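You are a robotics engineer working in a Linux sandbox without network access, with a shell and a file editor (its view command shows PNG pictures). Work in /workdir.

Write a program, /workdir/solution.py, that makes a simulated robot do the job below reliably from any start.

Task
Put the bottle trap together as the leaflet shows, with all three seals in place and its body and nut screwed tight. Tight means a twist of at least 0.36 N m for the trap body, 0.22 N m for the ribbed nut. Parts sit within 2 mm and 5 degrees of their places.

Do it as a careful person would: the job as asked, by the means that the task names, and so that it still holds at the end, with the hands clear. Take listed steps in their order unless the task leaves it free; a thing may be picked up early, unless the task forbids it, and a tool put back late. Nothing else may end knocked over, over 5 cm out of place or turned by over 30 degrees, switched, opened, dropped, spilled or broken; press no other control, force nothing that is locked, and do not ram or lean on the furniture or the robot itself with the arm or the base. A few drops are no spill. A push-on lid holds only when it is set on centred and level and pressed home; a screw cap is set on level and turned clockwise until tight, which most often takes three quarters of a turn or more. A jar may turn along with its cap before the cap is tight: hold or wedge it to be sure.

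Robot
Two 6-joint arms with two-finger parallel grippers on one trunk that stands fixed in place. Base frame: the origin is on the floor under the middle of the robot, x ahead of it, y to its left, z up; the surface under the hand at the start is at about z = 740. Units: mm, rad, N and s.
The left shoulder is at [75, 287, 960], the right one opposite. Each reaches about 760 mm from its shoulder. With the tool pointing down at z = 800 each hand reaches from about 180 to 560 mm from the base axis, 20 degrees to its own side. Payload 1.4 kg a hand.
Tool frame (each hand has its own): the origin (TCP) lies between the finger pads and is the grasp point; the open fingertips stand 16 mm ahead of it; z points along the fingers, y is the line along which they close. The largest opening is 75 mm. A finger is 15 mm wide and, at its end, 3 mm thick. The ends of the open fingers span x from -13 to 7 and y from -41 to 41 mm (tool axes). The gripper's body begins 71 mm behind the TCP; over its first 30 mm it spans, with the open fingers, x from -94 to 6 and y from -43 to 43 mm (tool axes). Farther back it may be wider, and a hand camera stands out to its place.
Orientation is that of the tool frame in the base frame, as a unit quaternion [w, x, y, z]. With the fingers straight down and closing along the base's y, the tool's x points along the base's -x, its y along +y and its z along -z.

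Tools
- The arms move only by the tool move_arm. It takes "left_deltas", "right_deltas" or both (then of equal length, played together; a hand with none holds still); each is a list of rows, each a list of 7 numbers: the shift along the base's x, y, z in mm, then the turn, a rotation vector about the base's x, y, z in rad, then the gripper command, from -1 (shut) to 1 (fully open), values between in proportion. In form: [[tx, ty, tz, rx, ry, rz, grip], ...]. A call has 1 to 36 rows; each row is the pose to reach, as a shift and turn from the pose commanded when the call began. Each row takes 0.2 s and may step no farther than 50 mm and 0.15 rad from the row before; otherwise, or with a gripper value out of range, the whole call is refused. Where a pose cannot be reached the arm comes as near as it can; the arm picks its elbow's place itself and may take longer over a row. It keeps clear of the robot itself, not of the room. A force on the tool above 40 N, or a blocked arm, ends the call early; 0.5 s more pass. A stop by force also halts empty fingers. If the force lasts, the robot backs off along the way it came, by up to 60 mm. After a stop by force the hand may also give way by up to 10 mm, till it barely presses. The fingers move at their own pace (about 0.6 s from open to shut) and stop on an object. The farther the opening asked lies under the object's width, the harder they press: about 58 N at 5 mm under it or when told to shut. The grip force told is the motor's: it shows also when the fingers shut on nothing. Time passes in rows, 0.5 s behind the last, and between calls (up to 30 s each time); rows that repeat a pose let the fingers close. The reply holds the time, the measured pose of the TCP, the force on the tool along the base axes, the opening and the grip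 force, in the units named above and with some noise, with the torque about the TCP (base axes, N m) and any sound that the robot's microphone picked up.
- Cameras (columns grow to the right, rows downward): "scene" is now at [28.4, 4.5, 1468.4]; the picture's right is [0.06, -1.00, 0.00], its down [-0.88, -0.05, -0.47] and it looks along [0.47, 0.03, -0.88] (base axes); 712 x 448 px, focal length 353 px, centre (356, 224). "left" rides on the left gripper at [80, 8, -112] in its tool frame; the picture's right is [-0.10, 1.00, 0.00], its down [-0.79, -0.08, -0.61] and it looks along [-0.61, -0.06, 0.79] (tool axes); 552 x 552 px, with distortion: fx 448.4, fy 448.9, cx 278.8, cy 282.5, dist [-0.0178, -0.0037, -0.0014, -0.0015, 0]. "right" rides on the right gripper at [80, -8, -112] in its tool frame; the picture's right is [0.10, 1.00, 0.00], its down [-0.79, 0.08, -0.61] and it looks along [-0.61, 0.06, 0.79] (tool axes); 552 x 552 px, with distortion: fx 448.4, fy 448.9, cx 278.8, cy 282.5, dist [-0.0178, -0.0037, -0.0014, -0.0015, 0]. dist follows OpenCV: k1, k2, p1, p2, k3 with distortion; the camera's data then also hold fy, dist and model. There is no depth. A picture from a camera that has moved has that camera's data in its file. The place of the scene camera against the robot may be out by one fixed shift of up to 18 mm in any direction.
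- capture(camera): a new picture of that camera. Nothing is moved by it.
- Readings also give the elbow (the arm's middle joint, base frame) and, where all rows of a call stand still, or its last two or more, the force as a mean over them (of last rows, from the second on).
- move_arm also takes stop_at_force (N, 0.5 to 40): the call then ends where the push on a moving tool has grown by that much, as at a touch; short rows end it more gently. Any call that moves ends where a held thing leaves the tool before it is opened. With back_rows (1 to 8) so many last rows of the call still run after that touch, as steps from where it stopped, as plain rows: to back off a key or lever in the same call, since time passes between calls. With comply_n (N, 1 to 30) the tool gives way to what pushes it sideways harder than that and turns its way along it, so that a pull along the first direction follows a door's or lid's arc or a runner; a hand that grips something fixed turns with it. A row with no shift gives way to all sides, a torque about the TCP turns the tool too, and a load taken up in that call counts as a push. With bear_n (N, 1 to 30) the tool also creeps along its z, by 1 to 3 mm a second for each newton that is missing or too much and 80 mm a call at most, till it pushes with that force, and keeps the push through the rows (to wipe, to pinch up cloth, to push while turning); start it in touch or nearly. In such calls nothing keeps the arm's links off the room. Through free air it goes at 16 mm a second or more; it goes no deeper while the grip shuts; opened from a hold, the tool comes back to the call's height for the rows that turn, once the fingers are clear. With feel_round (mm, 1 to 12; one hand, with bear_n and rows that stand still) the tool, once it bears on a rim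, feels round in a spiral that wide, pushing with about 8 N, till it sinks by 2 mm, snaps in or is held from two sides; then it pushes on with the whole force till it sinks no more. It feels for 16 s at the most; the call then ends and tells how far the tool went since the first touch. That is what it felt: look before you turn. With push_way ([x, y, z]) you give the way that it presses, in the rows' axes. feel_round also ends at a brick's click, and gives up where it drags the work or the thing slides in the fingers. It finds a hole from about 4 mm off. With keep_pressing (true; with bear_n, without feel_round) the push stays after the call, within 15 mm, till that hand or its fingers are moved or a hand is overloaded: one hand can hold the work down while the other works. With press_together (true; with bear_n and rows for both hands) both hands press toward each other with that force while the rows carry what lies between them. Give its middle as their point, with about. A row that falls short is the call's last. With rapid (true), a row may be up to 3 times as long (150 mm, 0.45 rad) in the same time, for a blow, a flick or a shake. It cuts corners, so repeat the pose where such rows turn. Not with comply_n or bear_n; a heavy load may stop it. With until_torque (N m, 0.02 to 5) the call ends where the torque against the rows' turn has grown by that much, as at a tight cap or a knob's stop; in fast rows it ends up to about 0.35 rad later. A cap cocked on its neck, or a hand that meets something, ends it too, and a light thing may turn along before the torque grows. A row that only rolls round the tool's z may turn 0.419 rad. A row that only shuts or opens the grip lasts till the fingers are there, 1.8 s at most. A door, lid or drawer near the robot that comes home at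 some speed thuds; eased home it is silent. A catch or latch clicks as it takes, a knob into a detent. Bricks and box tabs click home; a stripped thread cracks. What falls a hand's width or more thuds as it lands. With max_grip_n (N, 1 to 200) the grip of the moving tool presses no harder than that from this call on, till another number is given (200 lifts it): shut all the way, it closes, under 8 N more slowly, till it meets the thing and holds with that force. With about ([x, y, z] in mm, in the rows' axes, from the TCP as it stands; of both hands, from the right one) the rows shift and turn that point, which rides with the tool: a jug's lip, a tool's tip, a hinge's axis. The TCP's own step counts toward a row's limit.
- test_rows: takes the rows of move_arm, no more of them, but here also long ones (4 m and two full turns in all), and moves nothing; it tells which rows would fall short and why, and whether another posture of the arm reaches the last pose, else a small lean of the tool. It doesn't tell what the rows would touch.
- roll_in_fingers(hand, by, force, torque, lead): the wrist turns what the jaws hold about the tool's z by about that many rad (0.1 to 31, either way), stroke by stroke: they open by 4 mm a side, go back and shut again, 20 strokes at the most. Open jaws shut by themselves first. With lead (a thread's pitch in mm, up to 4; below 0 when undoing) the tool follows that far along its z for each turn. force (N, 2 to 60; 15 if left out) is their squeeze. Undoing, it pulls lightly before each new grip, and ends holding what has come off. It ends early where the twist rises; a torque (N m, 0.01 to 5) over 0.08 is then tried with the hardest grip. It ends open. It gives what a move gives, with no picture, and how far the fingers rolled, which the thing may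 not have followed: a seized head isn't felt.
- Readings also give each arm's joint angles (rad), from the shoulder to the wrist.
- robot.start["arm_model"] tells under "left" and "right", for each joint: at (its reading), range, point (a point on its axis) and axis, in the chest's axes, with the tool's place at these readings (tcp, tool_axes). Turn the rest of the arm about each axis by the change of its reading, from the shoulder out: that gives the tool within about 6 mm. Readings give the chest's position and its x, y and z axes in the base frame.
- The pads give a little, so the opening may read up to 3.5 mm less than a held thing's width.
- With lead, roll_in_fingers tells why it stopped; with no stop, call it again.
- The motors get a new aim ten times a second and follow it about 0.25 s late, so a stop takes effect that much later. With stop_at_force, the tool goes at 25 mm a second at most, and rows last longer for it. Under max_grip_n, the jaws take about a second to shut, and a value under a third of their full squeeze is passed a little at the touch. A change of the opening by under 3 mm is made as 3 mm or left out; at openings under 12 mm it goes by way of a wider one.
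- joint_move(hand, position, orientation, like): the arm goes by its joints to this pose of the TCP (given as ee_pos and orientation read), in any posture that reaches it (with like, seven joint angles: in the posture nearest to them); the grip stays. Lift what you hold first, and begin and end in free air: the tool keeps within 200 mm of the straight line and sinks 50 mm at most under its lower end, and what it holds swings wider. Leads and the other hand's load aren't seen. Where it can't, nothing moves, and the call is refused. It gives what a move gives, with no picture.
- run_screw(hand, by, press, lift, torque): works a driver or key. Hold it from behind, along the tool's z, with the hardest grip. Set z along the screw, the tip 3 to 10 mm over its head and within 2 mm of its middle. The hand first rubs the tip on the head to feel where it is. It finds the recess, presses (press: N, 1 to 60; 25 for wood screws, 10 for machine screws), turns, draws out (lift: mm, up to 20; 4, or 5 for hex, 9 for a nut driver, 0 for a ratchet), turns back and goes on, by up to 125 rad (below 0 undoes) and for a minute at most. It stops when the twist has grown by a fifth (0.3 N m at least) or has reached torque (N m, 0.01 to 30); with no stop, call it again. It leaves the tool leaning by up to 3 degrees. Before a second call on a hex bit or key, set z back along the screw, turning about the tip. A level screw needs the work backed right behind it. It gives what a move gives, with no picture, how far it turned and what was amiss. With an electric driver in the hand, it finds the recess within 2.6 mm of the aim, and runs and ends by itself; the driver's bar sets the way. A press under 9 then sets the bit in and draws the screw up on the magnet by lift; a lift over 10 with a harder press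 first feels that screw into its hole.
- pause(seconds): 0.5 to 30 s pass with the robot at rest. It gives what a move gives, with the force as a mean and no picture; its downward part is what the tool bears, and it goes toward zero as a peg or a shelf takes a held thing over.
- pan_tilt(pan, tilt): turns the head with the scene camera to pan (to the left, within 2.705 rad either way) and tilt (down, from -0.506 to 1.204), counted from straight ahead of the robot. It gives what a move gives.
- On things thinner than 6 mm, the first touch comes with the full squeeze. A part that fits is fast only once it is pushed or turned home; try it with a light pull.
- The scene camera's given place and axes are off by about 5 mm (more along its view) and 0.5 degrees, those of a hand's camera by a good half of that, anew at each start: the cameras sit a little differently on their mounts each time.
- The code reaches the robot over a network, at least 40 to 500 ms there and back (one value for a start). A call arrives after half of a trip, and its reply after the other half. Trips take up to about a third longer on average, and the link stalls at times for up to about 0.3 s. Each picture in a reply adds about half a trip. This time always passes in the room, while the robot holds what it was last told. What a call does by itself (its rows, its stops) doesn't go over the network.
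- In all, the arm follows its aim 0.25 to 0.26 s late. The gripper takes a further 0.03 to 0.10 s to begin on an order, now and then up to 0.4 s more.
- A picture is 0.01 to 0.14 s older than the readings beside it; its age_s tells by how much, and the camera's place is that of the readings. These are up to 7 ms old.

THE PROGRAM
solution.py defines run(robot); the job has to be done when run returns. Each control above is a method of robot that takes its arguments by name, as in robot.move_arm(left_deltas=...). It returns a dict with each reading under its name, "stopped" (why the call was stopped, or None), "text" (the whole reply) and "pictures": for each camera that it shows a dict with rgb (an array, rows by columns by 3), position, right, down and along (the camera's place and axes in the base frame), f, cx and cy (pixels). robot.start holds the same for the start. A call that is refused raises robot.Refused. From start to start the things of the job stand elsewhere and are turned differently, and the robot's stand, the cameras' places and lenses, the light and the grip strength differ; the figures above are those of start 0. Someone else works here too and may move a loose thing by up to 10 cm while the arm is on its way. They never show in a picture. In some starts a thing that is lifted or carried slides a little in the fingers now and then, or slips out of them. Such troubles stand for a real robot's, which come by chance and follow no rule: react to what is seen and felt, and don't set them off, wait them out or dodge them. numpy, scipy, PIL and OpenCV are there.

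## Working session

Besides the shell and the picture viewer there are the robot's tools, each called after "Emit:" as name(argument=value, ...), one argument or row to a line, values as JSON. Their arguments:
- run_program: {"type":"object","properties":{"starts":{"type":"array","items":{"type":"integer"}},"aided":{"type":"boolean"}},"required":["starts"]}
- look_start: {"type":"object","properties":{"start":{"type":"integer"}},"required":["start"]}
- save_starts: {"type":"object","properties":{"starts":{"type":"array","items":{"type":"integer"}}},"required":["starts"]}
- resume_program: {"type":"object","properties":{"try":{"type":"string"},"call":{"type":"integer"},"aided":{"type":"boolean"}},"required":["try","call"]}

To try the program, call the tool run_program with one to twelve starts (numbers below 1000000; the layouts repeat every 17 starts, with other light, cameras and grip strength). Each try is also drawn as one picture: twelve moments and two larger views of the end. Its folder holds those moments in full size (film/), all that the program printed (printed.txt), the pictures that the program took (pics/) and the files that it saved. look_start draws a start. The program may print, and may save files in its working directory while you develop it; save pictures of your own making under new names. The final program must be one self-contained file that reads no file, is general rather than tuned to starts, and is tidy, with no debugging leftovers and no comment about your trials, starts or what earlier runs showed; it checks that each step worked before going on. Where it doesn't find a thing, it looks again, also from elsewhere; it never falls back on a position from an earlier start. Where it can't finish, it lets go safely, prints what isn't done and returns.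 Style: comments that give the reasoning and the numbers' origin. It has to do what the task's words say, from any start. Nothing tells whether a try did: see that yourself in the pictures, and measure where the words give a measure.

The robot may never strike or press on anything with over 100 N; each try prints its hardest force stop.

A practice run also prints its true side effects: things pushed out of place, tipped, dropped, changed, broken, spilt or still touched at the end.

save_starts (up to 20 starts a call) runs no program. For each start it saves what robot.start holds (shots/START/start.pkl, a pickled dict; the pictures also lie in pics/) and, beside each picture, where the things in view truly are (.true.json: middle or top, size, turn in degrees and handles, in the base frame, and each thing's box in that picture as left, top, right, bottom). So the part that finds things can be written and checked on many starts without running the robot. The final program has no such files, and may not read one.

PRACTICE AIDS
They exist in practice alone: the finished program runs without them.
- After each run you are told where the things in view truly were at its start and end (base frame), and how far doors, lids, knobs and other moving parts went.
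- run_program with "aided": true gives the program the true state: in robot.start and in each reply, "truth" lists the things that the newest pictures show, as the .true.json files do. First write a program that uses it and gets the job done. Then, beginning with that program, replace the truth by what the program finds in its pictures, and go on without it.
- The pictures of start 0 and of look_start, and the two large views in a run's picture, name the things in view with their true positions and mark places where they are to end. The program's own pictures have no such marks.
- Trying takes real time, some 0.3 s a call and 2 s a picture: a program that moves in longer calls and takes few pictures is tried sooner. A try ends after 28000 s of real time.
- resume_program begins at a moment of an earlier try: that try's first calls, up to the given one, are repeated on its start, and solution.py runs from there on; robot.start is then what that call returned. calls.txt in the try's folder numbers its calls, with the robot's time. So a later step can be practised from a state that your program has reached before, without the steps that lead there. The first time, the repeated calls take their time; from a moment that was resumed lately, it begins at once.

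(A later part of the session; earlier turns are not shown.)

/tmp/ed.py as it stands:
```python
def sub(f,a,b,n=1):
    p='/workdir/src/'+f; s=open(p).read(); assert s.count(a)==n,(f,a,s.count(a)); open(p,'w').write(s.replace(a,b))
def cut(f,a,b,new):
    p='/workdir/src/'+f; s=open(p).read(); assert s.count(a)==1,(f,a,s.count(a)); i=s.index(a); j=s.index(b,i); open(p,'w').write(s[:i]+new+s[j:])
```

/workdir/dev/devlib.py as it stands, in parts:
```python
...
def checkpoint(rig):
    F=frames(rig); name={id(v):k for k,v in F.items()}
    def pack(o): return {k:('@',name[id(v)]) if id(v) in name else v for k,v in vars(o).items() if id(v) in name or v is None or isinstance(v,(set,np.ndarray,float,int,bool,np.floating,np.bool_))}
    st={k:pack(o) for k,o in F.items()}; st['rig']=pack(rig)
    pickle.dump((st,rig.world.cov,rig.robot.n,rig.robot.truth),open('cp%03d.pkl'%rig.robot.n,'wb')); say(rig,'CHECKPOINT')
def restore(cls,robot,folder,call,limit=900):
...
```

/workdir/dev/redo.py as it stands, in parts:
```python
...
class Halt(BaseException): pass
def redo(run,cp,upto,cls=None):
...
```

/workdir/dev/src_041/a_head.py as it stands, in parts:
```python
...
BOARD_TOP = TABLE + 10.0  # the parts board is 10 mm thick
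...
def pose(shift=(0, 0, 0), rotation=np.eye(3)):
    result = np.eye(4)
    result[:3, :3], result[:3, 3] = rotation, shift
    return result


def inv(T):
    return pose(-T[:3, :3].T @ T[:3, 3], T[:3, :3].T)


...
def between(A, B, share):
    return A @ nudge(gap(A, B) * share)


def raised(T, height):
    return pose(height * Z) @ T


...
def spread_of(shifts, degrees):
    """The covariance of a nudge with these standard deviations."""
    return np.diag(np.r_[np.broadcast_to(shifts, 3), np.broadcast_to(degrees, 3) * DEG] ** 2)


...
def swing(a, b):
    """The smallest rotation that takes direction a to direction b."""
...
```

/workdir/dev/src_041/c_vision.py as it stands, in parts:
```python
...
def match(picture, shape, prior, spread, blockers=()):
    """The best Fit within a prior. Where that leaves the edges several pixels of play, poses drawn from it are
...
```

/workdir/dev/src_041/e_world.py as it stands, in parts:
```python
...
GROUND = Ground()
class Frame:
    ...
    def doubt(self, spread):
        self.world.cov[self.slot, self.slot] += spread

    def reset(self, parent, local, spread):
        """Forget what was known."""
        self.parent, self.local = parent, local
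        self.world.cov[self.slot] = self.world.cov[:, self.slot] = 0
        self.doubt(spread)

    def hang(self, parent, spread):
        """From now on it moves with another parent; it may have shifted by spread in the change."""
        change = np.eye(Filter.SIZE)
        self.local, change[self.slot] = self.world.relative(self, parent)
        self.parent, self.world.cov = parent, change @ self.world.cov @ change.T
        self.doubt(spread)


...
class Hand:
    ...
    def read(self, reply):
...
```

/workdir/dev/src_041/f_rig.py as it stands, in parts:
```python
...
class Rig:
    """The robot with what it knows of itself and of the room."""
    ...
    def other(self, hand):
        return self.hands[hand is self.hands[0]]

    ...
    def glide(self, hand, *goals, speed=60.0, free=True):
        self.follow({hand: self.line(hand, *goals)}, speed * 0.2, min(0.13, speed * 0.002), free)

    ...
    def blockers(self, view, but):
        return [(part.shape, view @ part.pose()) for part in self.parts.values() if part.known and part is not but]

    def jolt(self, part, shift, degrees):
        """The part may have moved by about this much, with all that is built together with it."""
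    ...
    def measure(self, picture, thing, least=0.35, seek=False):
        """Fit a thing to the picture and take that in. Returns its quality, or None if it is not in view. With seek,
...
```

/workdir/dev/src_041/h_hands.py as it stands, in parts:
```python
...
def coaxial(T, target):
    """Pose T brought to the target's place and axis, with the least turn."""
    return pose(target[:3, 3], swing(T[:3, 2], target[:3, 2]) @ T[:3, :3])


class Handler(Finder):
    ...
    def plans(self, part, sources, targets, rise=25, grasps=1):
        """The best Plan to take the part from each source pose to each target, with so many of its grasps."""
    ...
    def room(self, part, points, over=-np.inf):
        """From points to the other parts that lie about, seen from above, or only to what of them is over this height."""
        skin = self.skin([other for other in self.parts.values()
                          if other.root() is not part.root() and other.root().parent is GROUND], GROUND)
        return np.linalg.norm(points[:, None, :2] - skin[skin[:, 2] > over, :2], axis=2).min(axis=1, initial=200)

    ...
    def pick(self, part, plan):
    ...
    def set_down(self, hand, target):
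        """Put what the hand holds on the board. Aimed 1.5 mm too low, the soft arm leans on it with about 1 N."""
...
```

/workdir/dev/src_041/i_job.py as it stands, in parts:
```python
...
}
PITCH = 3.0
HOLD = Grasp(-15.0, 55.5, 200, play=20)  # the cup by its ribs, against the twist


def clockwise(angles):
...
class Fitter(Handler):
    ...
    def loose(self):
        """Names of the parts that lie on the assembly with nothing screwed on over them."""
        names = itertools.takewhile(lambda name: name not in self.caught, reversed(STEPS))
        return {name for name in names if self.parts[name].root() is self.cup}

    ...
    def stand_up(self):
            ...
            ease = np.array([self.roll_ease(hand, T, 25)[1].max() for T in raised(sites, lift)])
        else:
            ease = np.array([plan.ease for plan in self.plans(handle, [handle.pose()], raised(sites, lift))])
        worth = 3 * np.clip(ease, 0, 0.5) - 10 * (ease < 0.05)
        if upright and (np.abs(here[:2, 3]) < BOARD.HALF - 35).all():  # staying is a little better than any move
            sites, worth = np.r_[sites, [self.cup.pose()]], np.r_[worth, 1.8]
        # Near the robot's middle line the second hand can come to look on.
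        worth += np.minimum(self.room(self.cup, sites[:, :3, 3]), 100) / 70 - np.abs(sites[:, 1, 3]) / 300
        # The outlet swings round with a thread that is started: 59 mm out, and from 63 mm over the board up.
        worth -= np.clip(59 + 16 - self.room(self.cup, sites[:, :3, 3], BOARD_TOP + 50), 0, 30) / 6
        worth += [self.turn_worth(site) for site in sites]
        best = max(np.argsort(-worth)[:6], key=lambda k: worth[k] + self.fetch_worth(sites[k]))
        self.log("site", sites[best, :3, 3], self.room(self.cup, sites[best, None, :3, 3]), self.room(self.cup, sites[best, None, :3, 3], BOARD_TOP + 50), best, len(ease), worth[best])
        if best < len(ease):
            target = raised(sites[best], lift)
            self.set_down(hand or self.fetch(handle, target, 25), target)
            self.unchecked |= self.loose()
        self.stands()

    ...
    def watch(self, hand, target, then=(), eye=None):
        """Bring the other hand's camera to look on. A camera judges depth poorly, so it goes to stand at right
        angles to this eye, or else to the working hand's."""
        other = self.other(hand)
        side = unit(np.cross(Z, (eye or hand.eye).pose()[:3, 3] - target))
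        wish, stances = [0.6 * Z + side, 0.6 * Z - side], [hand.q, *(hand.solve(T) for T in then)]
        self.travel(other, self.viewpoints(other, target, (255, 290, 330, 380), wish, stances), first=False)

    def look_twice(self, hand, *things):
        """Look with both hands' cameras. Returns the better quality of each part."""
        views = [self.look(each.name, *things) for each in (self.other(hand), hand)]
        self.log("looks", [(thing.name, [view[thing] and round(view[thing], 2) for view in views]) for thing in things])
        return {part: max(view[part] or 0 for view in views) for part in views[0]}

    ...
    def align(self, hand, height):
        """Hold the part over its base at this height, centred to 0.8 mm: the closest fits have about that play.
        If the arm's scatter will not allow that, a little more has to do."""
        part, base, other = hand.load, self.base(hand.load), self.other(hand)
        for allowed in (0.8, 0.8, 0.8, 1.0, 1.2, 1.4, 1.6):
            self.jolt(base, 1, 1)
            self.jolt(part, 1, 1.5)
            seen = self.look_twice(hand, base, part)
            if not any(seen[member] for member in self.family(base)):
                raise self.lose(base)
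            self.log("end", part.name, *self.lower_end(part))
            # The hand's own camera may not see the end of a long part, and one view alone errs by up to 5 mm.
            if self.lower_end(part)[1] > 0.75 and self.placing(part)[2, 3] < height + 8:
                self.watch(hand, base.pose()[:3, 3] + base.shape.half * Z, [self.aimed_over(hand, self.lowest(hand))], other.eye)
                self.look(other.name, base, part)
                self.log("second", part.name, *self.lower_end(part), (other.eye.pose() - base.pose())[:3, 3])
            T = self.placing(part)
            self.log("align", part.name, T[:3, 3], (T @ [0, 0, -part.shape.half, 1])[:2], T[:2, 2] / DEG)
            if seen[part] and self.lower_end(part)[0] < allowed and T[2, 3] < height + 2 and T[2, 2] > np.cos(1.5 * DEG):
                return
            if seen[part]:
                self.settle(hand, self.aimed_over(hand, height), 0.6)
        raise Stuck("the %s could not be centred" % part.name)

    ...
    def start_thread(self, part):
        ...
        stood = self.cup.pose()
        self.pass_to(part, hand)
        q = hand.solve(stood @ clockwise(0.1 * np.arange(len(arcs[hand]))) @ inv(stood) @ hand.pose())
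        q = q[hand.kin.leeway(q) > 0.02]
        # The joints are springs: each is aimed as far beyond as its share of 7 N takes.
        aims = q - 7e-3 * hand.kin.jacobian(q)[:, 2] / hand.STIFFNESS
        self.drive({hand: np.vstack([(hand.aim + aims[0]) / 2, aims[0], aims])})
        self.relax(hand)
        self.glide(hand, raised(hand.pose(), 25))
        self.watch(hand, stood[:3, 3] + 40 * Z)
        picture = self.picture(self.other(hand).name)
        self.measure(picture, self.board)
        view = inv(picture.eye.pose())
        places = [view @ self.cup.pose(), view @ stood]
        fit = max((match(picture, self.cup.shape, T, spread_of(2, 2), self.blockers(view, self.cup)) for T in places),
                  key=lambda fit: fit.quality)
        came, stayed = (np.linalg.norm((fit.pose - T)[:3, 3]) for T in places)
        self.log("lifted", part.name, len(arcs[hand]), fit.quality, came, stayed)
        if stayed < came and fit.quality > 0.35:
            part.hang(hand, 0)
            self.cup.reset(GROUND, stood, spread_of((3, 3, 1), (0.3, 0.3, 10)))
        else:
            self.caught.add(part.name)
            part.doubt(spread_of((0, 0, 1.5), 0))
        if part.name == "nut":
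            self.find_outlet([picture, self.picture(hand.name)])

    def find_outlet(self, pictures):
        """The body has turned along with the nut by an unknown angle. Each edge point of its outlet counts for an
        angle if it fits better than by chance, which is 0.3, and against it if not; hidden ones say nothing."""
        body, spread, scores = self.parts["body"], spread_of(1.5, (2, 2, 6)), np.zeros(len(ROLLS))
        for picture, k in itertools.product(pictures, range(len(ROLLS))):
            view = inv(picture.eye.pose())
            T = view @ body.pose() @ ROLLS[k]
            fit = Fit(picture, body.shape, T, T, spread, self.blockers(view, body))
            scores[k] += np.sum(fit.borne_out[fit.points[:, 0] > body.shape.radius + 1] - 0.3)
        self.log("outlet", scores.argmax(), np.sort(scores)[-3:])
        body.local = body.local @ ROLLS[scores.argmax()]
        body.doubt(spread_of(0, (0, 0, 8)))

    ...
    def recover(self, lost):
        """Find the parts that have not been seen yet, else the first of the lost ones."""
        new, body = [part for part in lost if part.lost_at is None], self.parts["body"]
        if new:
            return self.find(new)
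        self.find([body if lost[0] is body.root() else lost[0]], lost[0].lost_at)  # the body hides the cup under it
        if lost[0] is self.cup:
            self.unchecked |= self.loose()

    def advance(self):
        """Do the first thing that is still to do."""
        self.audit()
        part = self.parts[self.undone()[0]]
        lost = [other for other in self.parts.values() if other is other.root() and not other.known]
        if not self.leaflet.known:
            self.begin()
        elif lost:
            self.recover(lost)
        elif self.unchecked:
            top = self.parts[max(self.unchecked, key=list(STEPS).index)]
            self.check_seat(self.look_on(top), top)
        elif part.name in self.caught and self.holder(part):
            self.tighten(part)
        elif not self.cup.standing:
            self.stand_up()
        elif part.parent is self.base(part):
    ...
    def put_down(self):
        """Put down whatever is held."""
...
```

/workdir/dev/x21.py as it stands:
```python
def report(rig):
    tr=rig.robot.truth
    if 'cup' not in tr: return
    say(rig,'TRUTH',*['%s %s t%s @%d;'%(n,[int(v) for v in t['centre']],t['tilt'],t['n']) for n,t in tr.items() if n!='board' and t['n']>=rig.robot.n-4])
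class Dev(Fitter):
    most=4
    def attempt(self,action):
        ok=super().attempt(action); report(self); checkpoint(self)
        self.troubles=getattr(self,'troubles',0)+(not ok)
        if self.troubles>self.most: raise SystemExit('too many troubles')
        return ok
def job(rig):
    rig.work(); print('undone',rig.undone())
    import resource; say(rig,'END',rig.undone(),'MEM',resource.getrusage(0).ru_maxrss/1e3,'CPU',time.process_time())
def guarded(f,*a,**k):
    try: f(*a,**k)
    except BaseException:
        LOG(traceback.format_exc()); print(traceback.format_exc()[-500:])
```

```bash
cd /workdir; sed -n '/def leave/,/def look_on/p' src/i_job.py | tail -24; cat > /tmp/e5.py <<'E'
exec(open('/tmp/ed.py').read())
cut('i_job.py',"""        self.glide(hand, raised(hand.pose(), 25))
        self.watch(hand, stood""","    def find_outlet(",'''        self.glide(hand, raised(hand.pose(), 25))
        self.check_thread(hand, stood)

    def check_thread(self, hand, stood):
        """The thread has caught if the cup has risen too from where it stood. Seen from the side, its height is good
        to 2 mm. If it has risen by less than the hand, the part has slid in the fingers and is put back."""
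        part = hand.load
        self.watch(hand, stood[:3, 3] + 40 * Z)
        picture = self.picture(self.other(hand).name)
        self.measure(picture, self.board)
        view, spread = inv(picture.eye.pose()), spread_of((2, 2, 4), 2)
        fit = max((match(picture, self.cup.shape, view @ between(self.cup.pose(), stood, share), spread,
                         self.blockers(view, self.cup)) for share in (0, 0.5, 1)), key=lambda fit: fit.quality)
        seen = inv(view) @ fit.pose if fit.quality > 0.35 else self.cup.pose()
        rose, slid = (seen - stood)[2, 3], (self.cup.pose() - seen)[2, 3]
        self.log("lifted", part.name, fit.quality, rose, slid)
        if rose < 5:
            part.hang(hand, spread_of((0, 0, 3), 0))
            self.cup.reset(GROUND, coaxial(stood, raised(seen, -rose)), spread_of((3, 3, 1), (1, 1, 10)))
        else:
            self.caught.add(part.name)
            part.doubt(spread_of((0, 0, 1.5), 0))
            if slid > 6:
                self.cup.reset(hand, inv(hand.pose()) @ raised(self.cup.pose(), -slid), spread_of(2, 2))
        if part.name == "nut":
            self.find_outlet([picture, self.picture(hand.name)])
        if rose >= 5 and slid > 6:
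            self.set_down(hand, stood)

''')
sub('i_job.py',"""        self.jolt(part, 1, 1.5)
        self.look_twice(hand, self.cup, part)
        path = self.roll_path""","""        self.jolt(self.cup, 1, 4)  # a stroke swings the cup in the other hand's fingers by some degrees
        self.look_twice(hand, self.cup, part)
        path = self.roll_path""")
sub('i_job.py',"""        # The outlet swings round with a thread that is started: 59 mm out, and from 63 mm over the board up.
        worth -= np.clip(59 + 16 - self.room(self.cup, sites[:, :3, 3], BOARD_TOP + 50), 0, 30) / 6
""","""        worth -= np.clip(SWING + 16 - self.room(self.cup, sites[:, :3, 3], TALL), 0, 30) / 6
""")
sub('i_job.py',"sites[best, None, :3, 3], BOARD_TOP + 50)","sites[best, None, :3, 3], TALL)")
sub('i_job.py',"""PITCH = 3.0
""","""PITCH = 3.0
# The outlet swings round with a thread that is being started: this far out, and 13 mm over this height.
SWING, TALL = 59.0, BOARD_TOP + 50
""")
sub('i_job.py',"""        if lost[0] is self.cup:
            self.unchecked |= self.loose()
""","""        if lost[0] is self.cup:
            self.unchecked |= self.loose()
        if (self.cup.standing or self.loose()) and len(lost) == 1 and "nut" not in self.caught:
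            self.make_room()

    def make_room(self):
        \"\"\"Move the tall parts away that have come to stand where the outlet is yet to swing.\"\"\"
        for part in (self.parts["tube"], self.parts["pipe"]):
            skin = self.skin([part], GROUND)
            near = np.linalg.norm((skin - self.cup.pose()[:3, 3])[:, :2], axis=1) < SWING + 5
            if part.parent is GROUND and (near & (skin[:, 2] > TALL)).any():
                self.put_down()
                stops = self.stops(part, 4)
                plan, stop = max(zip(self.plans(part, [part.pose()], stops, grasps=None), stops),
                                 key=lambda move: move[0].worth)
                self.log("make room", part.name, plan.ease, stop[:3, 3])
                if plan.ease > 0:
                    self.set_down(self.pick(part, plan), stop)
""")
E
python /tmp/e5.py; cat > dev/t83.py <<'E'
import os
os.environ['SRC']='/workdir/dev/src_041'
exec(open('/workdir/dev/redo.py').read())
Rig.log=lambda *a:None
st=[]
_p=Fitter.pass_to
def p(s,*a): st.append(s.cup.pose()); _p(s,*a)
Fitter.pass_to=p
def w(*a): raise Halt()
Fitter.watch=w
rig=redo('041_start111',101,112); rig.stood=st[-1]; print(rig.robot.n,st[-1][:3,3])
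os.chdir('/workdir/runs/041_start111'); checkpoint(rig)
E
python dev/t83.py; cat > dev/x31.py <<'E'
def part(rig):
    rig.check_thread(rig.hands[1],rig.stood); report(rig)
    while 'body' not in rig.tight: rig.attempt(rig.advance)
def run(robot):
    guarded(part,restore(Dev,robot,'041_start111',112))
E
dev/mk.sh dev/x21.py dev/x31.py
```

```text
        self.unclasp(hand, hand.width + 16)
        for _ in range(3):
            self.deposit(part)
            self.glide(hand, hand.pose() @ STANDOFF)
            if not GRASPS[part.name][0].wall:
                return
            fit = match(self.picture(hand.name), part.shape, inv(hand.eye.local) @ on_finger, spread_of(1, 3))
            self.log("clings", part.name, fit.quality)
            if fit.quality < 0.5:
                return
            hand.load = part
            part.reset(hand, hand.eye.local @ fit.pose, spread_of(1, 2))
            self.unchecked.discard(part.name)
            self.jolt(base, 5, 0)  # it may have been dragged along
            self.insert(hand)
            self.rock(hand, self.lowest(hand) - 2, 0, 6)
            hand.load = None
        self.deposit(part)

    def deposit(self, part):
        part.hang(self.base(part), 0)
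        self.unchecked.add(part.name)

    def look_on(self, part):
112 [ 458.6 -103.3  777.2]
[112 0/2] CHECKPOINT
```

Emit:
resume_program(
  try="041_start111",
  call=112,
  aided=true,
)

```text
start 111: the program ran to its end; ended at 371 s after 70 calls; force stops 0; side effects: trap body is still touched; picture: runs/042_start111/film.png
truly, at the start (base frame, mm): trap cup middle [518.0, 172.0, 777.0], turned 156.0 degrees; cup seal middle [371.0, 85.0, 761.0], turned -84.0 degrees; dip tube middle [399.0, 20.0, 798.0], turned -100.0 degrees; cone washer middle [392.0, -135.0, 763.0], turned -84.0 degrees; inlet pipe middle [524.0, -272.0, 791.0], turned -16.0 degrees; flat washer middle [400.0, -224.0, 761.0], turned -84.0 degrees; trap body middle [380.0, 222.0, 776.0], turned 125.0 degrees; ribbed nut middle [560.0, -89.0, 759.0], turned 81.0 degrees; trap parts board middle [431.0, -25.0, 752.0], turned -84.0 degrees
truly, at the end (base frame, mm): trap cup middle [409.0, 75.0, 886.0], turned -24.0 degrees; cup seal middle [402.0, 63.0, 894.0], turned 58.0 degrees; dip tube middle [399.0, 20.0, 798.0], turned -100.0 degrees; inlet pipe middle [524.0, -272.0, 791.0], turned -16.0 degrees; trap body middle [389.0, 22.0, 907.0], turned -64.0 degrees; ribbed nut middle [560.0, -89.0, 759.0], turned 81.0 degrees; trap parts board middle [431.0, -25.0, 752.0], turned -84.0 degrees; trap leaflet middle [786.0, -70.0, 873.0], turned -100.0 degrees
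```

```bash
cd /workdir; ls; ls dev; wc -l src/*; tail -60 runs/042_start111/log.txt | cut -c1-220
```

```text
dev
pics
runs
shots
solution.py
src
start0
base0.py
base1.py
batch.pkl
batch.py
batch2.pkl
caminit.pkl
devlib.py
dry.py
fake.py
kd.pkl
kin.py
kitfits.pkl
lg.sh
mk.sh
near.sh
off.py
outlet_028.pkl
outlet_032.pkl
outlet_033.pkl
outlet_038.pkl
outres.pkl
ov.py
pics.py
plot.py
rd.py
redo.py
rp.py
shape.py
src_027
src_028
src_032
src_033
src_038
src_039
src_041
surveys.pkl
sv.py
t1.py
t10.py
t11.py
t12.py
t13.py
t14.py
t15.py
t16.py
t2.py
t20.py
t21.py
t22.py
t23.py
t24.py
t3.py
t30.py
t31.py
t32.py
t33.py
t34.py
t4.py
t40.py
t41.py
t42.py
t5.py
t50.py
t51.py
t52.py
t53.py
t54.py
t55.py
t56.py
t57.py
t58.py
t59.py
t6.py
t60.py
t61.py
t62.py
t63.py
t64.py
t65.py
t66.py
t7.py
t70.py
t71.py
t72.py
t73.py
t74.py
t75.py
t76.py
t77.py
t78.py
t79.py
t8.py
t80.py
t81.py
t82.py
t83.py
t9.py
tr.py
track.pkl
vis0.py
x1.py
x10.py
x11.py
x12.py
x13.py
x2.py
x20.py
x21.py
x22.py
x23.py
x3.py
x30.py
x31.py
x4.py
x5.py
x6.py
x7.py
x8.py
x9.py
xlib.py
    97 src/a_head.py
   226 src/b_shapes.py
   227 src/c_vision.py
    84 src/d_arm.py
   201 src/e_world.py
   286 src/f_rig.py
   277 src/g_find.py
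   267 src/h_hands.py
   639 src/i_job.py
     7 src/j_run.py
  2311 total
[114 210/7] lifted body 0.61 10.76 10.17
[114 210/7] carry body 1.0
[123 229/33] set down body 0.55 [   3.1   11.5   65.2   -0.4    1.1 -137.2]
[123 229/33] TRUTH cup [468, -91, 777] t0 @123; seal [468, -90, 794] t0 @123; tube [399, 20, 798] t0 @123; cone [392, -135, 763] t0 @123; pipe [524, -272, 791] t0 @123; washer [400, -224, 761] t0 @123; body [460, -101, 8
[123 229/34] site [459.9 -92.  778.3] [67.2] [111.9] 15 15 6.25
[123 229/34] TRUTH cup [468, -91, 777] t0 @123; seal [468, -90, 794] t0 @123; tube [399, 20, 798] t0 @123; cone [392, -135, 763] t0 @123; pipe [524, -272, 791] t0 @123; washer [400, -224, 761] t0 @123; body [460, -101, 8
[123 229/34] CHECKPOINT
[125 238/40] close in body 0.59
[127 240/43] close in body 0.51
[129 244/46] clasp body 43.7 52.9
[135 261/71] lifted body 0.75 22.02 0.12
[135 261/71] TRUTH cup [468, -92, 799] t0 @135; seal [468, -91, 815] t0 @135; tube [399, 20, 798] t0 @135; cone [392, -135, 763] t0 @135; pipe [524, -272, 791] t0 @135; washer [400, -224, 761] t0 @135; body [481, -92, 86
[135 261/71] CHECKPOINT
[138 275/93] station 2.68 [419.1  74.8 897.9] [-0.4 -0.8  0.5] 1.6
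[140 278/99] close in cup 0.81
[142 281/103] close in cup 0.76
[144 285/107] clasp cup 54.8 52.8
[147 299/129] wind 237.2 0.07 0.11
[151 301/136] looks [('cup', [0.71, 0.58]), ('body', [0.57, 0.0])]
[153 311/146] clasp body 43.7 53.1
[156 323/167] wind 236.06 -0.01 0.0
[160 325/175] looks [('cup', [0.71, None]), ('body', [0.49, 0.48])]
[162 336/191] clasp body 44.0 53.2
   TEXT 164 ['stopped in row 20 (right hand): the torque grew by the amount asked; the commanded pose is now the measured one']
[165 346/212] wind 229.18 0.38 0.44
[166 348/213] wind 232.62 0.49 0.56
[167 349/215] wind 233.77 0.51 0.56
[171 351/223] looks [('cup', [0.75, 0.65]), ('body', [0.65, 0.46])]
[173 362/235] clasp body 44.0 52.7
   TEXT 174 ['stopped in row 2 (right hand): the torque grew by the amount asked; the commanded pose is now the measured one']
[175 364/238] wind 8.02 0.5 0.54
[176 365/240] wind 9.17 0.63 0.69
[180 370/247] tight body [ 0.2 -0.  58.6]
[182 370/250] looks [('cup', [0.79, 0.66]), ('body', [0.35, 0.43])]
[182 370/250] home body [-0.3  0.3 59.2]
[182 370/250] TRUTH cup [409, 75, 886] t60 @182; seal [402, 63, 894] t60 @182; tube [399, 20, 798] t0 @182; cone [392, -135, 763] t0 @182; pipe [524, -272, 791] t0 @182; washer [400, -224, 761] t0 @182; body [389, 22, 90
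[182 370/250] CHECKPOINT
```

```bash
cd /workdir; cat dev/mk.sh; cat dev/x21.py; echo ------; cat dev/x22.py; echo ------; cat dev/x31.py; echo -----; cat dev/devlib.py
```

```text
#!/bin/bash
# build solution.py from the sources plus an experiment
cd /workdir; cat src/*.py dev/devlib.py "$@" > solution.py; python -c "import ast;ast.parse(open('solution.py').read())"
def report(rig):
    tr=rig.robot.truth
    if 'cup' not in tr: return
    say(rig,'TRUTH',*['%s %s t%s @%d;'%(n,[int(v) for v in t['centre']],t['tilt'],t['n']) for n,t in tr.items() if n!='board' and t['n']>=rig.robot.n-4])
class Dev(Fitter):
    most=4
    def attempt(self,action):
        ok=super().attempt(action); report(self); checkpoint(self)
        self.troubles=getattr(self,'troubles',0)+(not ok)
        if self.troubles>self.most: raise SystemExit('too many troubles')
        return ok
def job(rig):
    rig.work(); print('undone',rig.undone())
    import resource; say(rig,'END',rig.undone(),'MEM',resource.getrusage(0).ru_maxrss/1e3,'CPU',time.process_time())
def guarded(f,*a,**k):
    try: f(*a,**k)
    except BaseException:
        LOG(traceback.format_exc()); print(traceback.format_exc()[-500:])
------
def run(robot):
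    guarded(job,fresh(Dev,robot,900))
------
def part(rig):
    rig.check_thread(rig.hands[1],rig.stood); report(rig)
    while 'body' not in rig.tight: rig.attempt(rig.advance)
def run(robot):
    guarded(part,restore(Dev,robot,'041_start111',112))
-----

# ---- development only
import pickle,time,os,traceback
np.set_printoptions(precision=1,suppress=True,linewidth=200)
NAMES={'trap cup':'cup','cup seal':'seal','trap body':'body','dip tube':'tube','cone washer':'cone','ribbed nut':'nut','inlet pipe':'pipe','flat washer':'washer','trap parts board':'board'}
SS=np.array([1,1,1,DEG,DEG,DEG])
def LOG(*a):
    with open('log.txt','a') as f: print(*[round(float(x),2) if isinstance(x,(float,np.floating)) else x for x in a],file=f)
class Recorder:
    def __init__(s,robot,limit=900,keep=True):
        s.r=robot; s.start=robot.start; s.n=0; s.limit=limit; s.truth={}; s.t=0; s.t0=time.time(); s.keep=keep; s.Refused=robot.Refused
        s.note('start',{},robot.start)
    def note(s,name,kw,r):
        s.t=r.get('time_s',s.t)
        for t in r.get('truth',[]):
            if t['name'] in NAMES: s.truth[NAMES[t['name']]]=dict(t,n=s.n)
        if s.keep:
            with open('replies.pkl','ab') as f: pickle.dump((name,kw,dict(r)),f)
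        ex=[l for l in r.get('text','').split('\n') if l and not l.startswith(('left_','right_','chest','head','time_s','left joints','right joints'))]
        if ex and name not in('capture','start'): LOG('   TEXT',s.n,ex)
    def __getattr__(s,name):
        if name.startswith('__') or name=='r': raise AttributeError(name)
        def call(**kw):
            s.n+=1
            if s.n>s.limit: raise SystemExit('too many calls')
            r=getattr(s.r,name)(**kw); s.note(name,kw,r); return r
        return call
def say(rig,*a): LOG('[%d %.0f/%.0f]'%(rig.robot.n,rig.robot.t,time.time()-rig.robot.t0),*a)
Rig.log=say
def truepose(n,t):
    if n=='board': return pose(t['centre'][:2]+[750],turn(Z*t['yaw']*DEG))
    R=turn(Z*t['yaw']*DEG)@turn(X*t['tilt']*DEG)
    return pose(t['centre']-13.5*R[:,0]*(n=='body'),R)
def priors(rig):
    tr=rig.robot.truth
    D=rig.board.pose()@inv(truepose('board',tr['board']))
    for n,p in rig.parts.items():
        if n in tr:
            T=D@truepose(n,tr[n]); p.reset(GROUND,T,level_spread(T,4,1 if n=='body' else .5,3 if n=='body' else .3,3)); p.found=True
def tru(rig,*names):
    say(rig,'TRUTH',*['%s %s tilt %s yaw %s @%d;'%(n,t['centre'],t['tilt'],t['yaw'],t['n']) for n in names for t in [rig.robot.truth[n]]])
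_mask=Rig.mask
def _keep(self,picture):
    _mask(self,picture); self.last_picture=picture
Rig.mask=_keep
_look=Rig.look
def _looked(self,camera,*things,**kw):
    r=_look(self,camera,*things,**kw); P=self.last_picture
    im=np.clip(P.rgb*(150/max(np.percentile(P.rgb,90),1)),0,255).astype(np.uint8); im=cv2.resize(im,None,fx=2,fy=2)
    view=inv(P.eye.pose())
    for t in [self.board,*self.parts.values()]:
        if t.known:
            for u,v in Outline(P,t.shape,view@t.pose(),self.blockers(view,t)).pixels:
                cv2.circle(im,(int(round(2*u+.5)),int(round(2*v+.5))),1,(0,255,0) if r.get(t) else (255,0,255),-1)
    cv2.imwrite('o%03d.jpg'%self.robot.n,im[:,:,::-1],[1,85])
    with open('looks.pkl','ab') as f: pickle.dump(dict(n=self.robot.n,camera=camera,f=P.f,centre=P.centre,rgb=P.rgb.astype(np.float16),free=np.packbits(P.free),poses={k:view@t.pose() for k,t in self.parts.items() if t.known},quality={t.name:q for t,q in r.items()}),f)
    return r
Rig.look=_looked
def frames(rig):
    d={'ground':GROUND,'board':rig.board,'leaflet':rig.leaflet,**rig.parts}
    for h in rig.hands: d.update({h.name:h,h.name+'_base':h.base})
    d.update({k+'_eye':e for k,e in rig.eyes.items()})
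    return d
def checkpoint(rig):
    F=frames(rig); name={id(v):k for k,v in F.items()}
    def pack(o): return {k:('@',name[id(v)]) if id(v) in name else v for k,v in vars(o).items() if id(v) in name or v is None or isinstance(v,(set,np.ndarray,float,int,bool,np.floating,np.bool_))}
    st={k:pack(o) for k,o in F.items()}; st['rig']=pack(rig)
    pickle.dump((st,rig.world.cov,rig.robot.n,rig.robot.truth),open('cp%03d.pkl'%rig.robot.n,'wb')); say(rig,'CHECKPOINT')
def restore(cls,robot,folder,call,limit=900):
    st,cov,n,truth=pickle.load(open('/workdir/runs/%s/cp%03d.pkl'%(folder,call),'rb'))
    k=folder.split('start')[1]; first=pickle.load(open('/workdir/runs/%s/start.pkl'%folder,'rb'))
    rec=Recorder(robot,limit); rec.start=first; rec.n=n; rec.truth=truth
    pickle.dump(first,open('start.pkl','wb'))
    rig=cls(rec); F=frames(rig); F['rig']=rig
    for k,d in st.items():
        for a,v in d.items(): setattr(F[k],a,F[v[1]] if isinstance(v,tuple) else v)
    rig.world.cov=cov
    for h in rig.hands: h.tool=None
    return rig
def fresh(cls,robot,limit=900):
    pickle.dump(dict(robot.start),open('start.pkl','wb'))
    return cls(Recorder(robot,limit))
```

```bash
cd /workdir; cat src/i_job.py | sed -n 1,330p
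```

```text
# ---------------------------------------------------------------------------------------------------------------
# The job.

# The leaflet's steps 2 to 8, after the cup has been stood up. Heights are those of the part's middle over that of
# its base: where its lower end comes to a narrow mouth, where it rests, and where it ends when screwed down.
# The twists (N m) are those asked for plus 0.2, twice what the joints' friction can add to the reading.
Step = collections.namedtuple("Step", "base mouths rest home twist")
STEPS = {
    "seal": Step("cup", [28.2], 17.4, 17.4, None),
    "body": Step("cup", [70.0], 65.3, 59.5, 0.36 + 0.2),
    "tube": Step("body", [89.5, 73.2], -11.5, -11.5, None),
    "cone": Step("body", [44.8], 41.2, 41.2, None),
    "nut": Step("body", [54.0], 45.6, 38.4, 0.22 + 0.2),
    "pipe": Step("body", [89.0], 69.7, 69.7, None),
    "washer": Step("pipe", [43.6], 38.0, 38.0, None),
}
PITCH = 3.0
# The outlet swings round with a thread that is being started: this far out, and 13 mm over this height.
SWING, TALL = 59.0, BOARD_TOP + 50
HOLD = Grasp(-15.0, 55.5, 200, play=20)  # the cup by its ribs, against the twist


def clockwise(angles):
    return np.array([pose(rotation=turn(-Z * angle)) for angle in angles])


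def height_over_cup(name):
    return 0.0 if name == "cup" else STEPS[name].home + height_over_cup(STEPS[name].base)


def lowest_held(name, tip):
    """How far down a part can be taken: to its rest, unless the fingertips come to the rim of its base before that."""
    return max(STEPS[name].rest - 1, PARTS[STEPS[name].base].half + 1.5 - tip)


class Fitter(Handler):
    def __init__(self, robot):
        super().__init__(robot)
        self.cup = self.parts["cup"]
        # Names of the parts whose threads hold, that are tight, and that have yet to be seen on their seats.
        self.caught, self.tight, self.unchecked = set(), set(), set()
        self.shaken = False

    def base(self, part):
        return self.parts[STEPS[part.name].base]

    def placing(self, part):
        """The part's pose in the axes of its base."""
        return inv(self.base(part).pose()) @ part.pose()

    def undone(self):
        return [name for name, step in STEPS.items() if self.parts[name].parent is not self.parts[step.base]
                or name in self.unchecked or step.twist and name not in self.tight]

    def loose(self):
        """Names of the parts that lie on the assembly with nothing screwed on over them."""
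        names = itertools.takewhile(lambda name: name not in self.caught, reversed(STEPS))
        return {name for name in names if self.parts[name].root() is self.cup}

    def pin(self, frame, reference, T, shifts, tilt):
        """Take in, as if measured, that the frame has about this place and axis in the reference's axes."""
        seen = coaxial(self.world.relative(frame, reference)[0], T)
        self.world.observe(frame, reference, seen, np.linalg.inv(spread_of(shifts, (tilt, tilt, 1000))))

    # -- Where to build

    def arc(self, hand, part, T, tool):
        """The tool's poses on the longest arc through which the hand can turn the part at pose T clockwise."""
        poses = T @ clockwise(np.arange(0, 4 * np.pi, 0.1)) @ tool
        able = self.ease(hand, poses, GRASPS[part.name][0].opening, [part, *self.family(self.cup)]) > 0.2
        return max(np.split(poses, np.flatnonzero(~able)), key=len)[1:]

    def due(self):
        """The parts to be fitted before the assembly is moved again, which is when one has been screwed on."""
        names = self.undone()
        last = next((k for k, name in enumerate(names) if STEPS[name].twist), len(names))
        return [self.parts[name] for name in names[:last + 1]]

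    def turn_worth(self, site):
        """How much of the wrist's 3.8 rad could be used to start the next thread with the cup at this pose."""
        part = self.due()[-1]
        if not STEPS[part.name].twist:
            return 0.0
        T = raised(site, height_over_cup(part.name) + 25)  # it is lifted after the turn
        return min(max(len(self.arc(hand, part, T, GRASPS[part.name][0].plumb)) for hand in self.hands) / 10, 3.8)

    def fetch_worth(self, site):
        """How well the parts that are due could be taken, and be fitted from there, with the cup at this pose."""
        truly, worth = (self.cup.parent, self.cup.local), 0.0
        self.cup.parent, self.cup.local = GROUND, site
        for part in self.due():
            step, here = STEPS[part.name], [part.pose()]
            low = lowest_held(part.name, GRASPS[part.name][0].tip) + 2
            if part.root() is not self.cup:
                plan, = self.plans(part, here, [raised(site, height_over_cup(step.base) + low)], step.mouths[0] + 20 - low)
                take = plan.ease if plan.ease > 0.3 else self.plans(part, here, here, grasps=None)[0].ease
                worth += np.clip(plan.worth, 0, 0.8) + 6 * np.clip(take, 0, 0.3)
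        self.cup.parent, self.cup.local = truly
        return worth

    def stand_up(self):
        """Have the cup stand, with what is on it, where there is room and the next parts can be fitted."""
        hand, here = self.holder(self.cup), inv(self.board.pose()) @ self.cup.pose()
        upright = not hand and here[2, 2] > np.cos(6 * DEG)
        if upright and (self.loose() or any(each.load for each in self.hands)):
            return self.stands()  # moving it would spill what lies loose on it, or keep a busy hand waiting
        if not hand:
            self.put_down()
        handle = hand.load if hand else self.parts[next((name for name in ("nut", "body") if name in self.caught), "cup")]
        lift = (inv(self.cup.pose()) @ handle.pose())[2, 3]
        sites = self.stops(self.cup, 24)
        if hand:
            ease = np.array([self.roll_ease(hand, T, 25)[1].max() for T in raised(sites, lift)])
        else:
            ease = np.array([plan.ease for plan in self.plans(handle, [handle.pose()], raised(sites, lift))])
        worth = 3 * np.clip(ease, 0, 0.5) - 10 * (ease < 0.05)
        if upright and (np.abs(here[:2, 3]) < BOARD.HALF - 35).all():  # staying is a little better than any move
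            sites, worth = np.r_[sites, [self.cup.pose()]], np.r_[worth, 1.8]
        # Near the robot's middle line the second hand can come to look on.
        worth += np.minimum(self.room(self.cup, sites[:, :3, 3]), 100) / 70 - np.abs(sites[:, 1, 3]) / 300
        worth -= np.clip(SWING + 16 - self.room(self.cup, sites[:, :3, 3], TALL), 0, 30) / 6
        worth += [self.turn_worth(site) for site in sites]
        best = max(np.argsort(-worth)[:6], key=lambda k: worth[k] + self.fetch_worth(sites[k]))
        self.log("site", sites[best, :3, 3], self.room(self.cup, sites[best, None, :3, 3]), self.room(self.cup, sites[best, None, :3, 3], TALL), best, len(ease), worth[best])
        if best < len(ease):
            target = raised(sites[best], lift)
            self.set_down(hand or self.fetch(handle, target, 25), target)
            self.unchecked |= self.loose()
        self.stands()

    def stands(self):
        """The cup is seen to stand; the board tells its height and tilt better than any picture."""
        here = inv(self.board.pose()) @ self.cup.pose()
        if here[2, 2] < np.cos(8 * DEG):
            raise Stuck("the cup does not stand")
        floor = min((0, TABLE - BOARD_TOP), key=lambda height: abs(here[2, 3] - self.cup.shape.half - height))
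        self.pin(self.cup, self.board, pose((*here[:2, 3], floor + self.cup.shape.half)), (1000, 1000, 0.4), 0.2)
        self.cup.standing = True

    # -- Putting a part on

    def watch(self, hand, target, then=(), eye=None):
        """Bring the other hand's camera to look on. A camera judges depth poorly, so it goes to stand at right
        angles to this eye, or else to the working hand's."""
        other = self.other(hand)
        side = unit(np.cross(Z, (eye or hand.eye).pose()[:3, 3] - target))
        wish, stances = [0.6 * Z + side, 0.6 * Z - side], [hand.q, *(hand.solve(T) for T in then)]
        self.travel(other, self.viewpoints(other, target, (255, 290, 330, 380), wish, stances), first=False)

    def look_twice(self, hand, *things):
        """Look with both hands' cameras. Returns the better quality of each part."""
        views = [self.look(each.name, *things) for each in (self.other(hand), hand)]
        self.log("looks", [(thing.name, [view[thing] and round(view[thing], 2) for view in views]) for thing in things])
        return {part: max(view[part] or 0 for view in views) for part in views[0]}

    def aimed_over(self, hand, height):
        """The tool's pose that has its part on the axis of that part's base, at this height."""
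        return self.aimed(hand, self.base(hand.load).pose() @ pose(height * Z))

    def lower_end(self, part):
        """How far the part's lower end is off the axis of its base, and the standard deviation of that."""
        T, spread = self.world.expect(part, self.base(part))
        end = pose(-part.shape.half * Z)
        rate = adjoint(inv(end))[:2]
        return np.hypot(*(T @ end)[:2, 3]), np.sqrt(np.linalg.eigvalsh(rate @ spread @ rate.T)[-1])

    def align(self, hand, height):
        """Hold the part over its base at this height, centred to 0.8 mm: the closest fits have about that play.
        If the arm's scatter will not allow that, a little more has to do."""
        part, base, other = hand.load, self.base(hand.load), self.other(hand)
        for allowed in (0.8, 0.8, 0.8, 1.0, 1.2, 1.4, 1.6):
            self.jolt(base, 1, 1)
            self.jolt(part, 1, 1.5)
            seen = self.look_twice(hand, base, part)
            if not any(seen[member] for member in self.family(base)):
                raise self.lose(base)
            self.log("end", part.name, *self.lower_end(part))
            # The hand's own camera may not see the end of a long part, and one view alone errs by up to 5 mm.
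            if self.lower_end(part)[1] > 0.75 and self.placing(part)[2, 3] < height + 8:
                self.watch(hand, base.pose()[:3, 3] + base.shape.half * Z, [self.aimed_over(hand, self.lowest(hand))], other.eye)
                self.look(other.name, base, part)
                self.log("second", part.name, *self.lower_end(part), (other.eye.pose() - base.pose())[:3, 3])
            T = self.placing(part)
            self.log("align", part.name, T[:3, 3], (T @ [0, 0, -part.shape.half, 1])[:2], T[:2, 2] / DEG)
            if seen[part] and self.lower_end(part)[0] < allowed and T[2, 3] < height + 2 and T[2, 2] > np.cos(1.5 * DEG):
                return
            if seen[part]:
                self.settle(hand, self.aimed_over(hand, height), 0.6)
        raise Stuck("the %s could not be centred" % part.name)

    def lower(self, hand, height):
        """Take the part down to this height. Tells whether it got there; on a rim the soft arm just lags behind."""
        self.glide(hand, self.aimed_over(hand, height), speed=30, free=False)
        self.log("lower", hand.load.name, height, self.placing(hand.load)[:3, 3], hand.force)
        return self.placing(hand.load)[2, 3] < height + 4

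    def rock(self, hand, height, radius, degrees):
        """Aimed 4 mm under this height, the part's end goes three times round a circle, leaning outward."""
        part, a = hand.load, np.arange(1, 25) * np.pi / 4
        ways = np.c_[np.cos(a), np.sin(a), 0 * a] * np.minimum(np.minimum(a, 2 * (a[-1] - a)) / 4, 1)[:, None]
        end = self.base(part).pose() @ pose((height - 4 - part.shape.half) * Z)
        poses = [end @ pose(radius * way, turn(degrees * DEG * np.cross(Z, way))) @ pose(part.shape.half * Z) for way in ways]
        self.drive({hand: hand.solve(np.array([self.aimed(hand, T) for T in poses]))})

    def wiggle(self, hand, mouth):
        """Feel for the mouth on whose rim the part stands, and tell whether it went in."""
        part = hand.load
        self.rock(hand, mouth, 2, 3)
        self.jolt(self.base(part), 2, 1)
        self.look_twice(hand, self.base(part), part)
        self.log("wiggle", part.name, mouth, self.placing(part)[:3, 3])
        return self.placing(part)[2, 3] < mouth - 2

    def lowest(self, hand):
        """How far down the part can be taken, as it sits in the fingers."""
        corners = np.array([(x, y * hand.opening / 2, 16) for x in (-7, 7) for y in (-1, 1)])
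        return lowest_held(hand.load.name, moved(inv(hand.load.pose()) @ hand.pose(), corners)[:, 2].min())

    def insert(self, hand):
        """Bring the part through each mouth and as far down as the fingers can go."""
        name, mouths = hand.load.name, STEPS[hand.load.name].mouths
        if self.lowest(hand) > mouths[0]:  # a ring that has to fall all the way
            return self.align(hand, self.lowest(hand) + 0.5)
        for mouth in mouths:
            for _ in range(3):
                self.align(hand, mouth + 4.5)
                if self.lower(hand, max(mouth - 8, self.lowest(hand))) or self.wiggle(hand, mouth):
                    break
                self.glide(hand, self.aimed_over(hand, mouth + 4.5), speed=30)
            else:
                raise Stuck("the %s does not go in" % name)
        if self.placing(hand.load)[2, 3] > self.lowest(hand) + 4 and not self.lower(hand, self.lowest(hand)):
            raise Stuck("the %s does not go down" % name)

    def put_on(self, part):
        base, low = self.base(part), lowest_held(part.name, GRASPS[part.name][0].tip) + 2
        rise = STEPS[part.name].mouths[0] + 20 - low
        hand = self.holder(part) or self.fetch(part, raised(base.pose(), low), rise)
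        T = self.carry(hand, raised(base.pose(), low), rise)
        self.watch(hand, base.pose()[:3, 3] + base.shape.half * Z, [T, T @ STANDOFF])
        try:
            self.insert(hand)
        except Stuck:
            if hand.holds():
                self.glide(hand, self.aimed_over(hand, low + rise), speed=30)
            raise
        self.leave(hand)
        self.check_seat(hand, part)

    def leave(self, hand):
        """Let go of the part on its base and draw back. A ring can stay wedged on the finger that was in it, and is
        then put back and pried off against its base."""
        part, base = hand.load, self.base(hand.load)
        on_finger = pose(8 * np.sign(part.local[1, 3]) * Y) @ part.local
        self.unclasp(hand, hand.width + 16)
        for _ in range(3):
            self.deposit(part)
            self.glide(hand, hand.pose() @ STANDOFF)
            if not GRASPS[part.name][0].wall:
                return
            fit = match(self.picture(hand.name), part.shape, inv(hand.eye.local) @ on_finger, spread_of(1, 3))
            self.log("clings", part.name, fit.quality)
            if fit.quality < 0.5:
                return
            hand.load = part
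            part.reset(hand, hand.eye.local @ fit.pose, spread_of(1, 2))
            self.unchecked.discard(part.name)
            self.jolt(base, 5, 0)  # it may have been dragged along
            self.insert(hand)
            self.rock(hand, self.lowest(hand) - 2, 0, 6)
            hand.load = None
        self.deposit(part)

    def deposit(self, part):
        part.hang(self.base(part), 0)
        self.unchecked.add(part.name)

    def look_on(self, part):
        """Bring both cameras to the part. Returns the nearer hand."""
        target = part.pose()[:3, 3] + part.shape.half * Z
        hand = max(self.hands, key=lambda hand: hand.side * target[1])
        self.travel(hand, self.viewpoints(hand, target, (210, 260), Z - 0.6 * X))
        self.watch(hand, target)
        return hand

    def seated(self, hand, part):
        """Whether the part is seen on its seat; it may be anywhere between there and where it was left."""
        base, T, rest = self.base(part), self.placing(part), STEPS[part.name].rest
        spread = spread_of((1.5, 1.5, 1.5 + abs(T[2, 3] - rest) / 2), (4, 4, 5))
        part.reset(base, between(T, coaxial(T, pose(rest * Z)), 0.7), spread)
        part.hang(GROUND, 0)
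        self.unchecked.discard(part.name)
        self.jolt(base, 1.5, 2)
        # The tube vanishes in the body, so there only a clear sight of its flange above the rim speaks against it.
        hidden = part.name == "tube"
        seen = self.look_twice(hand, base) if hidden else self.look_twice(hand, base, part)
        T = self.placing(part)
        self.log("seat", part.name, seen[part], T[:3, 3] - rest * Z, T[:2, 2] / DEG)
        if not any(seen[member] for member in self.family(base)):
            if not seen[part]:
                self.deposit(part)
            raise self.lose(base)
        if hidden:
            return seen[part] < 0.55 or T[2, 3] < rest + 7
        if not seen[part]:
            raise self.lose(part)
        return np.linalg.norm(T[:3, 3] - rest * Z) < 3 and T[2, 2] > np.cos(6 * DEG)

    def check_seat(self, hand, part):
        """A part that is not on its seat will be picked up again, unless it is a ring that two strokes bring home."""
        strokes = 2 * (GRASPS[part.name][0].wall > 0)
        while not self.seated(hand, part):
            # A washer that overhangs the rim only rocks under the fingertips.
            if not strokes or np.hypot(*self.placing(part)[:2, 3]) > (10 if part.name == "seal" else 4):
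                raise Stuck("the %s is not on its seat" % part.name)
            hand, strokes = self.stroke(part), strokes - 1
        seat = coaxial(self.placing(part), pose(STEPS[part.name].rest * Z))
        part.reset(self.base(part), seat, spread_of((0.4, 0.4, 0.5), (0.7, 0.7, 3)))
        self.unchecked.clear()  # what lies under it is in place too

    def stroke(self, part):
        """Press shut fingertips on the side of a cocked ring that hangs on the rim, and draw it off: outward for the
        seal, which goes round its neck, and inward for the others. Returns the hand that did it."""
        base, T, wall = self.base(part), self.placing(part), GRASPS[part.name][0].wall
        outward = 1 if part.name == "seal" else -1
        high = base.pose()[:3, :2] @ unit(-wall * T[:2, 2] - outward * T[:2, 3])
        axis = part.pose()[:3, 2]
        top = part.pose()[:3, 3] + wall * unit(high - (high @ axis) * axis) + part.shape.half * Z
```

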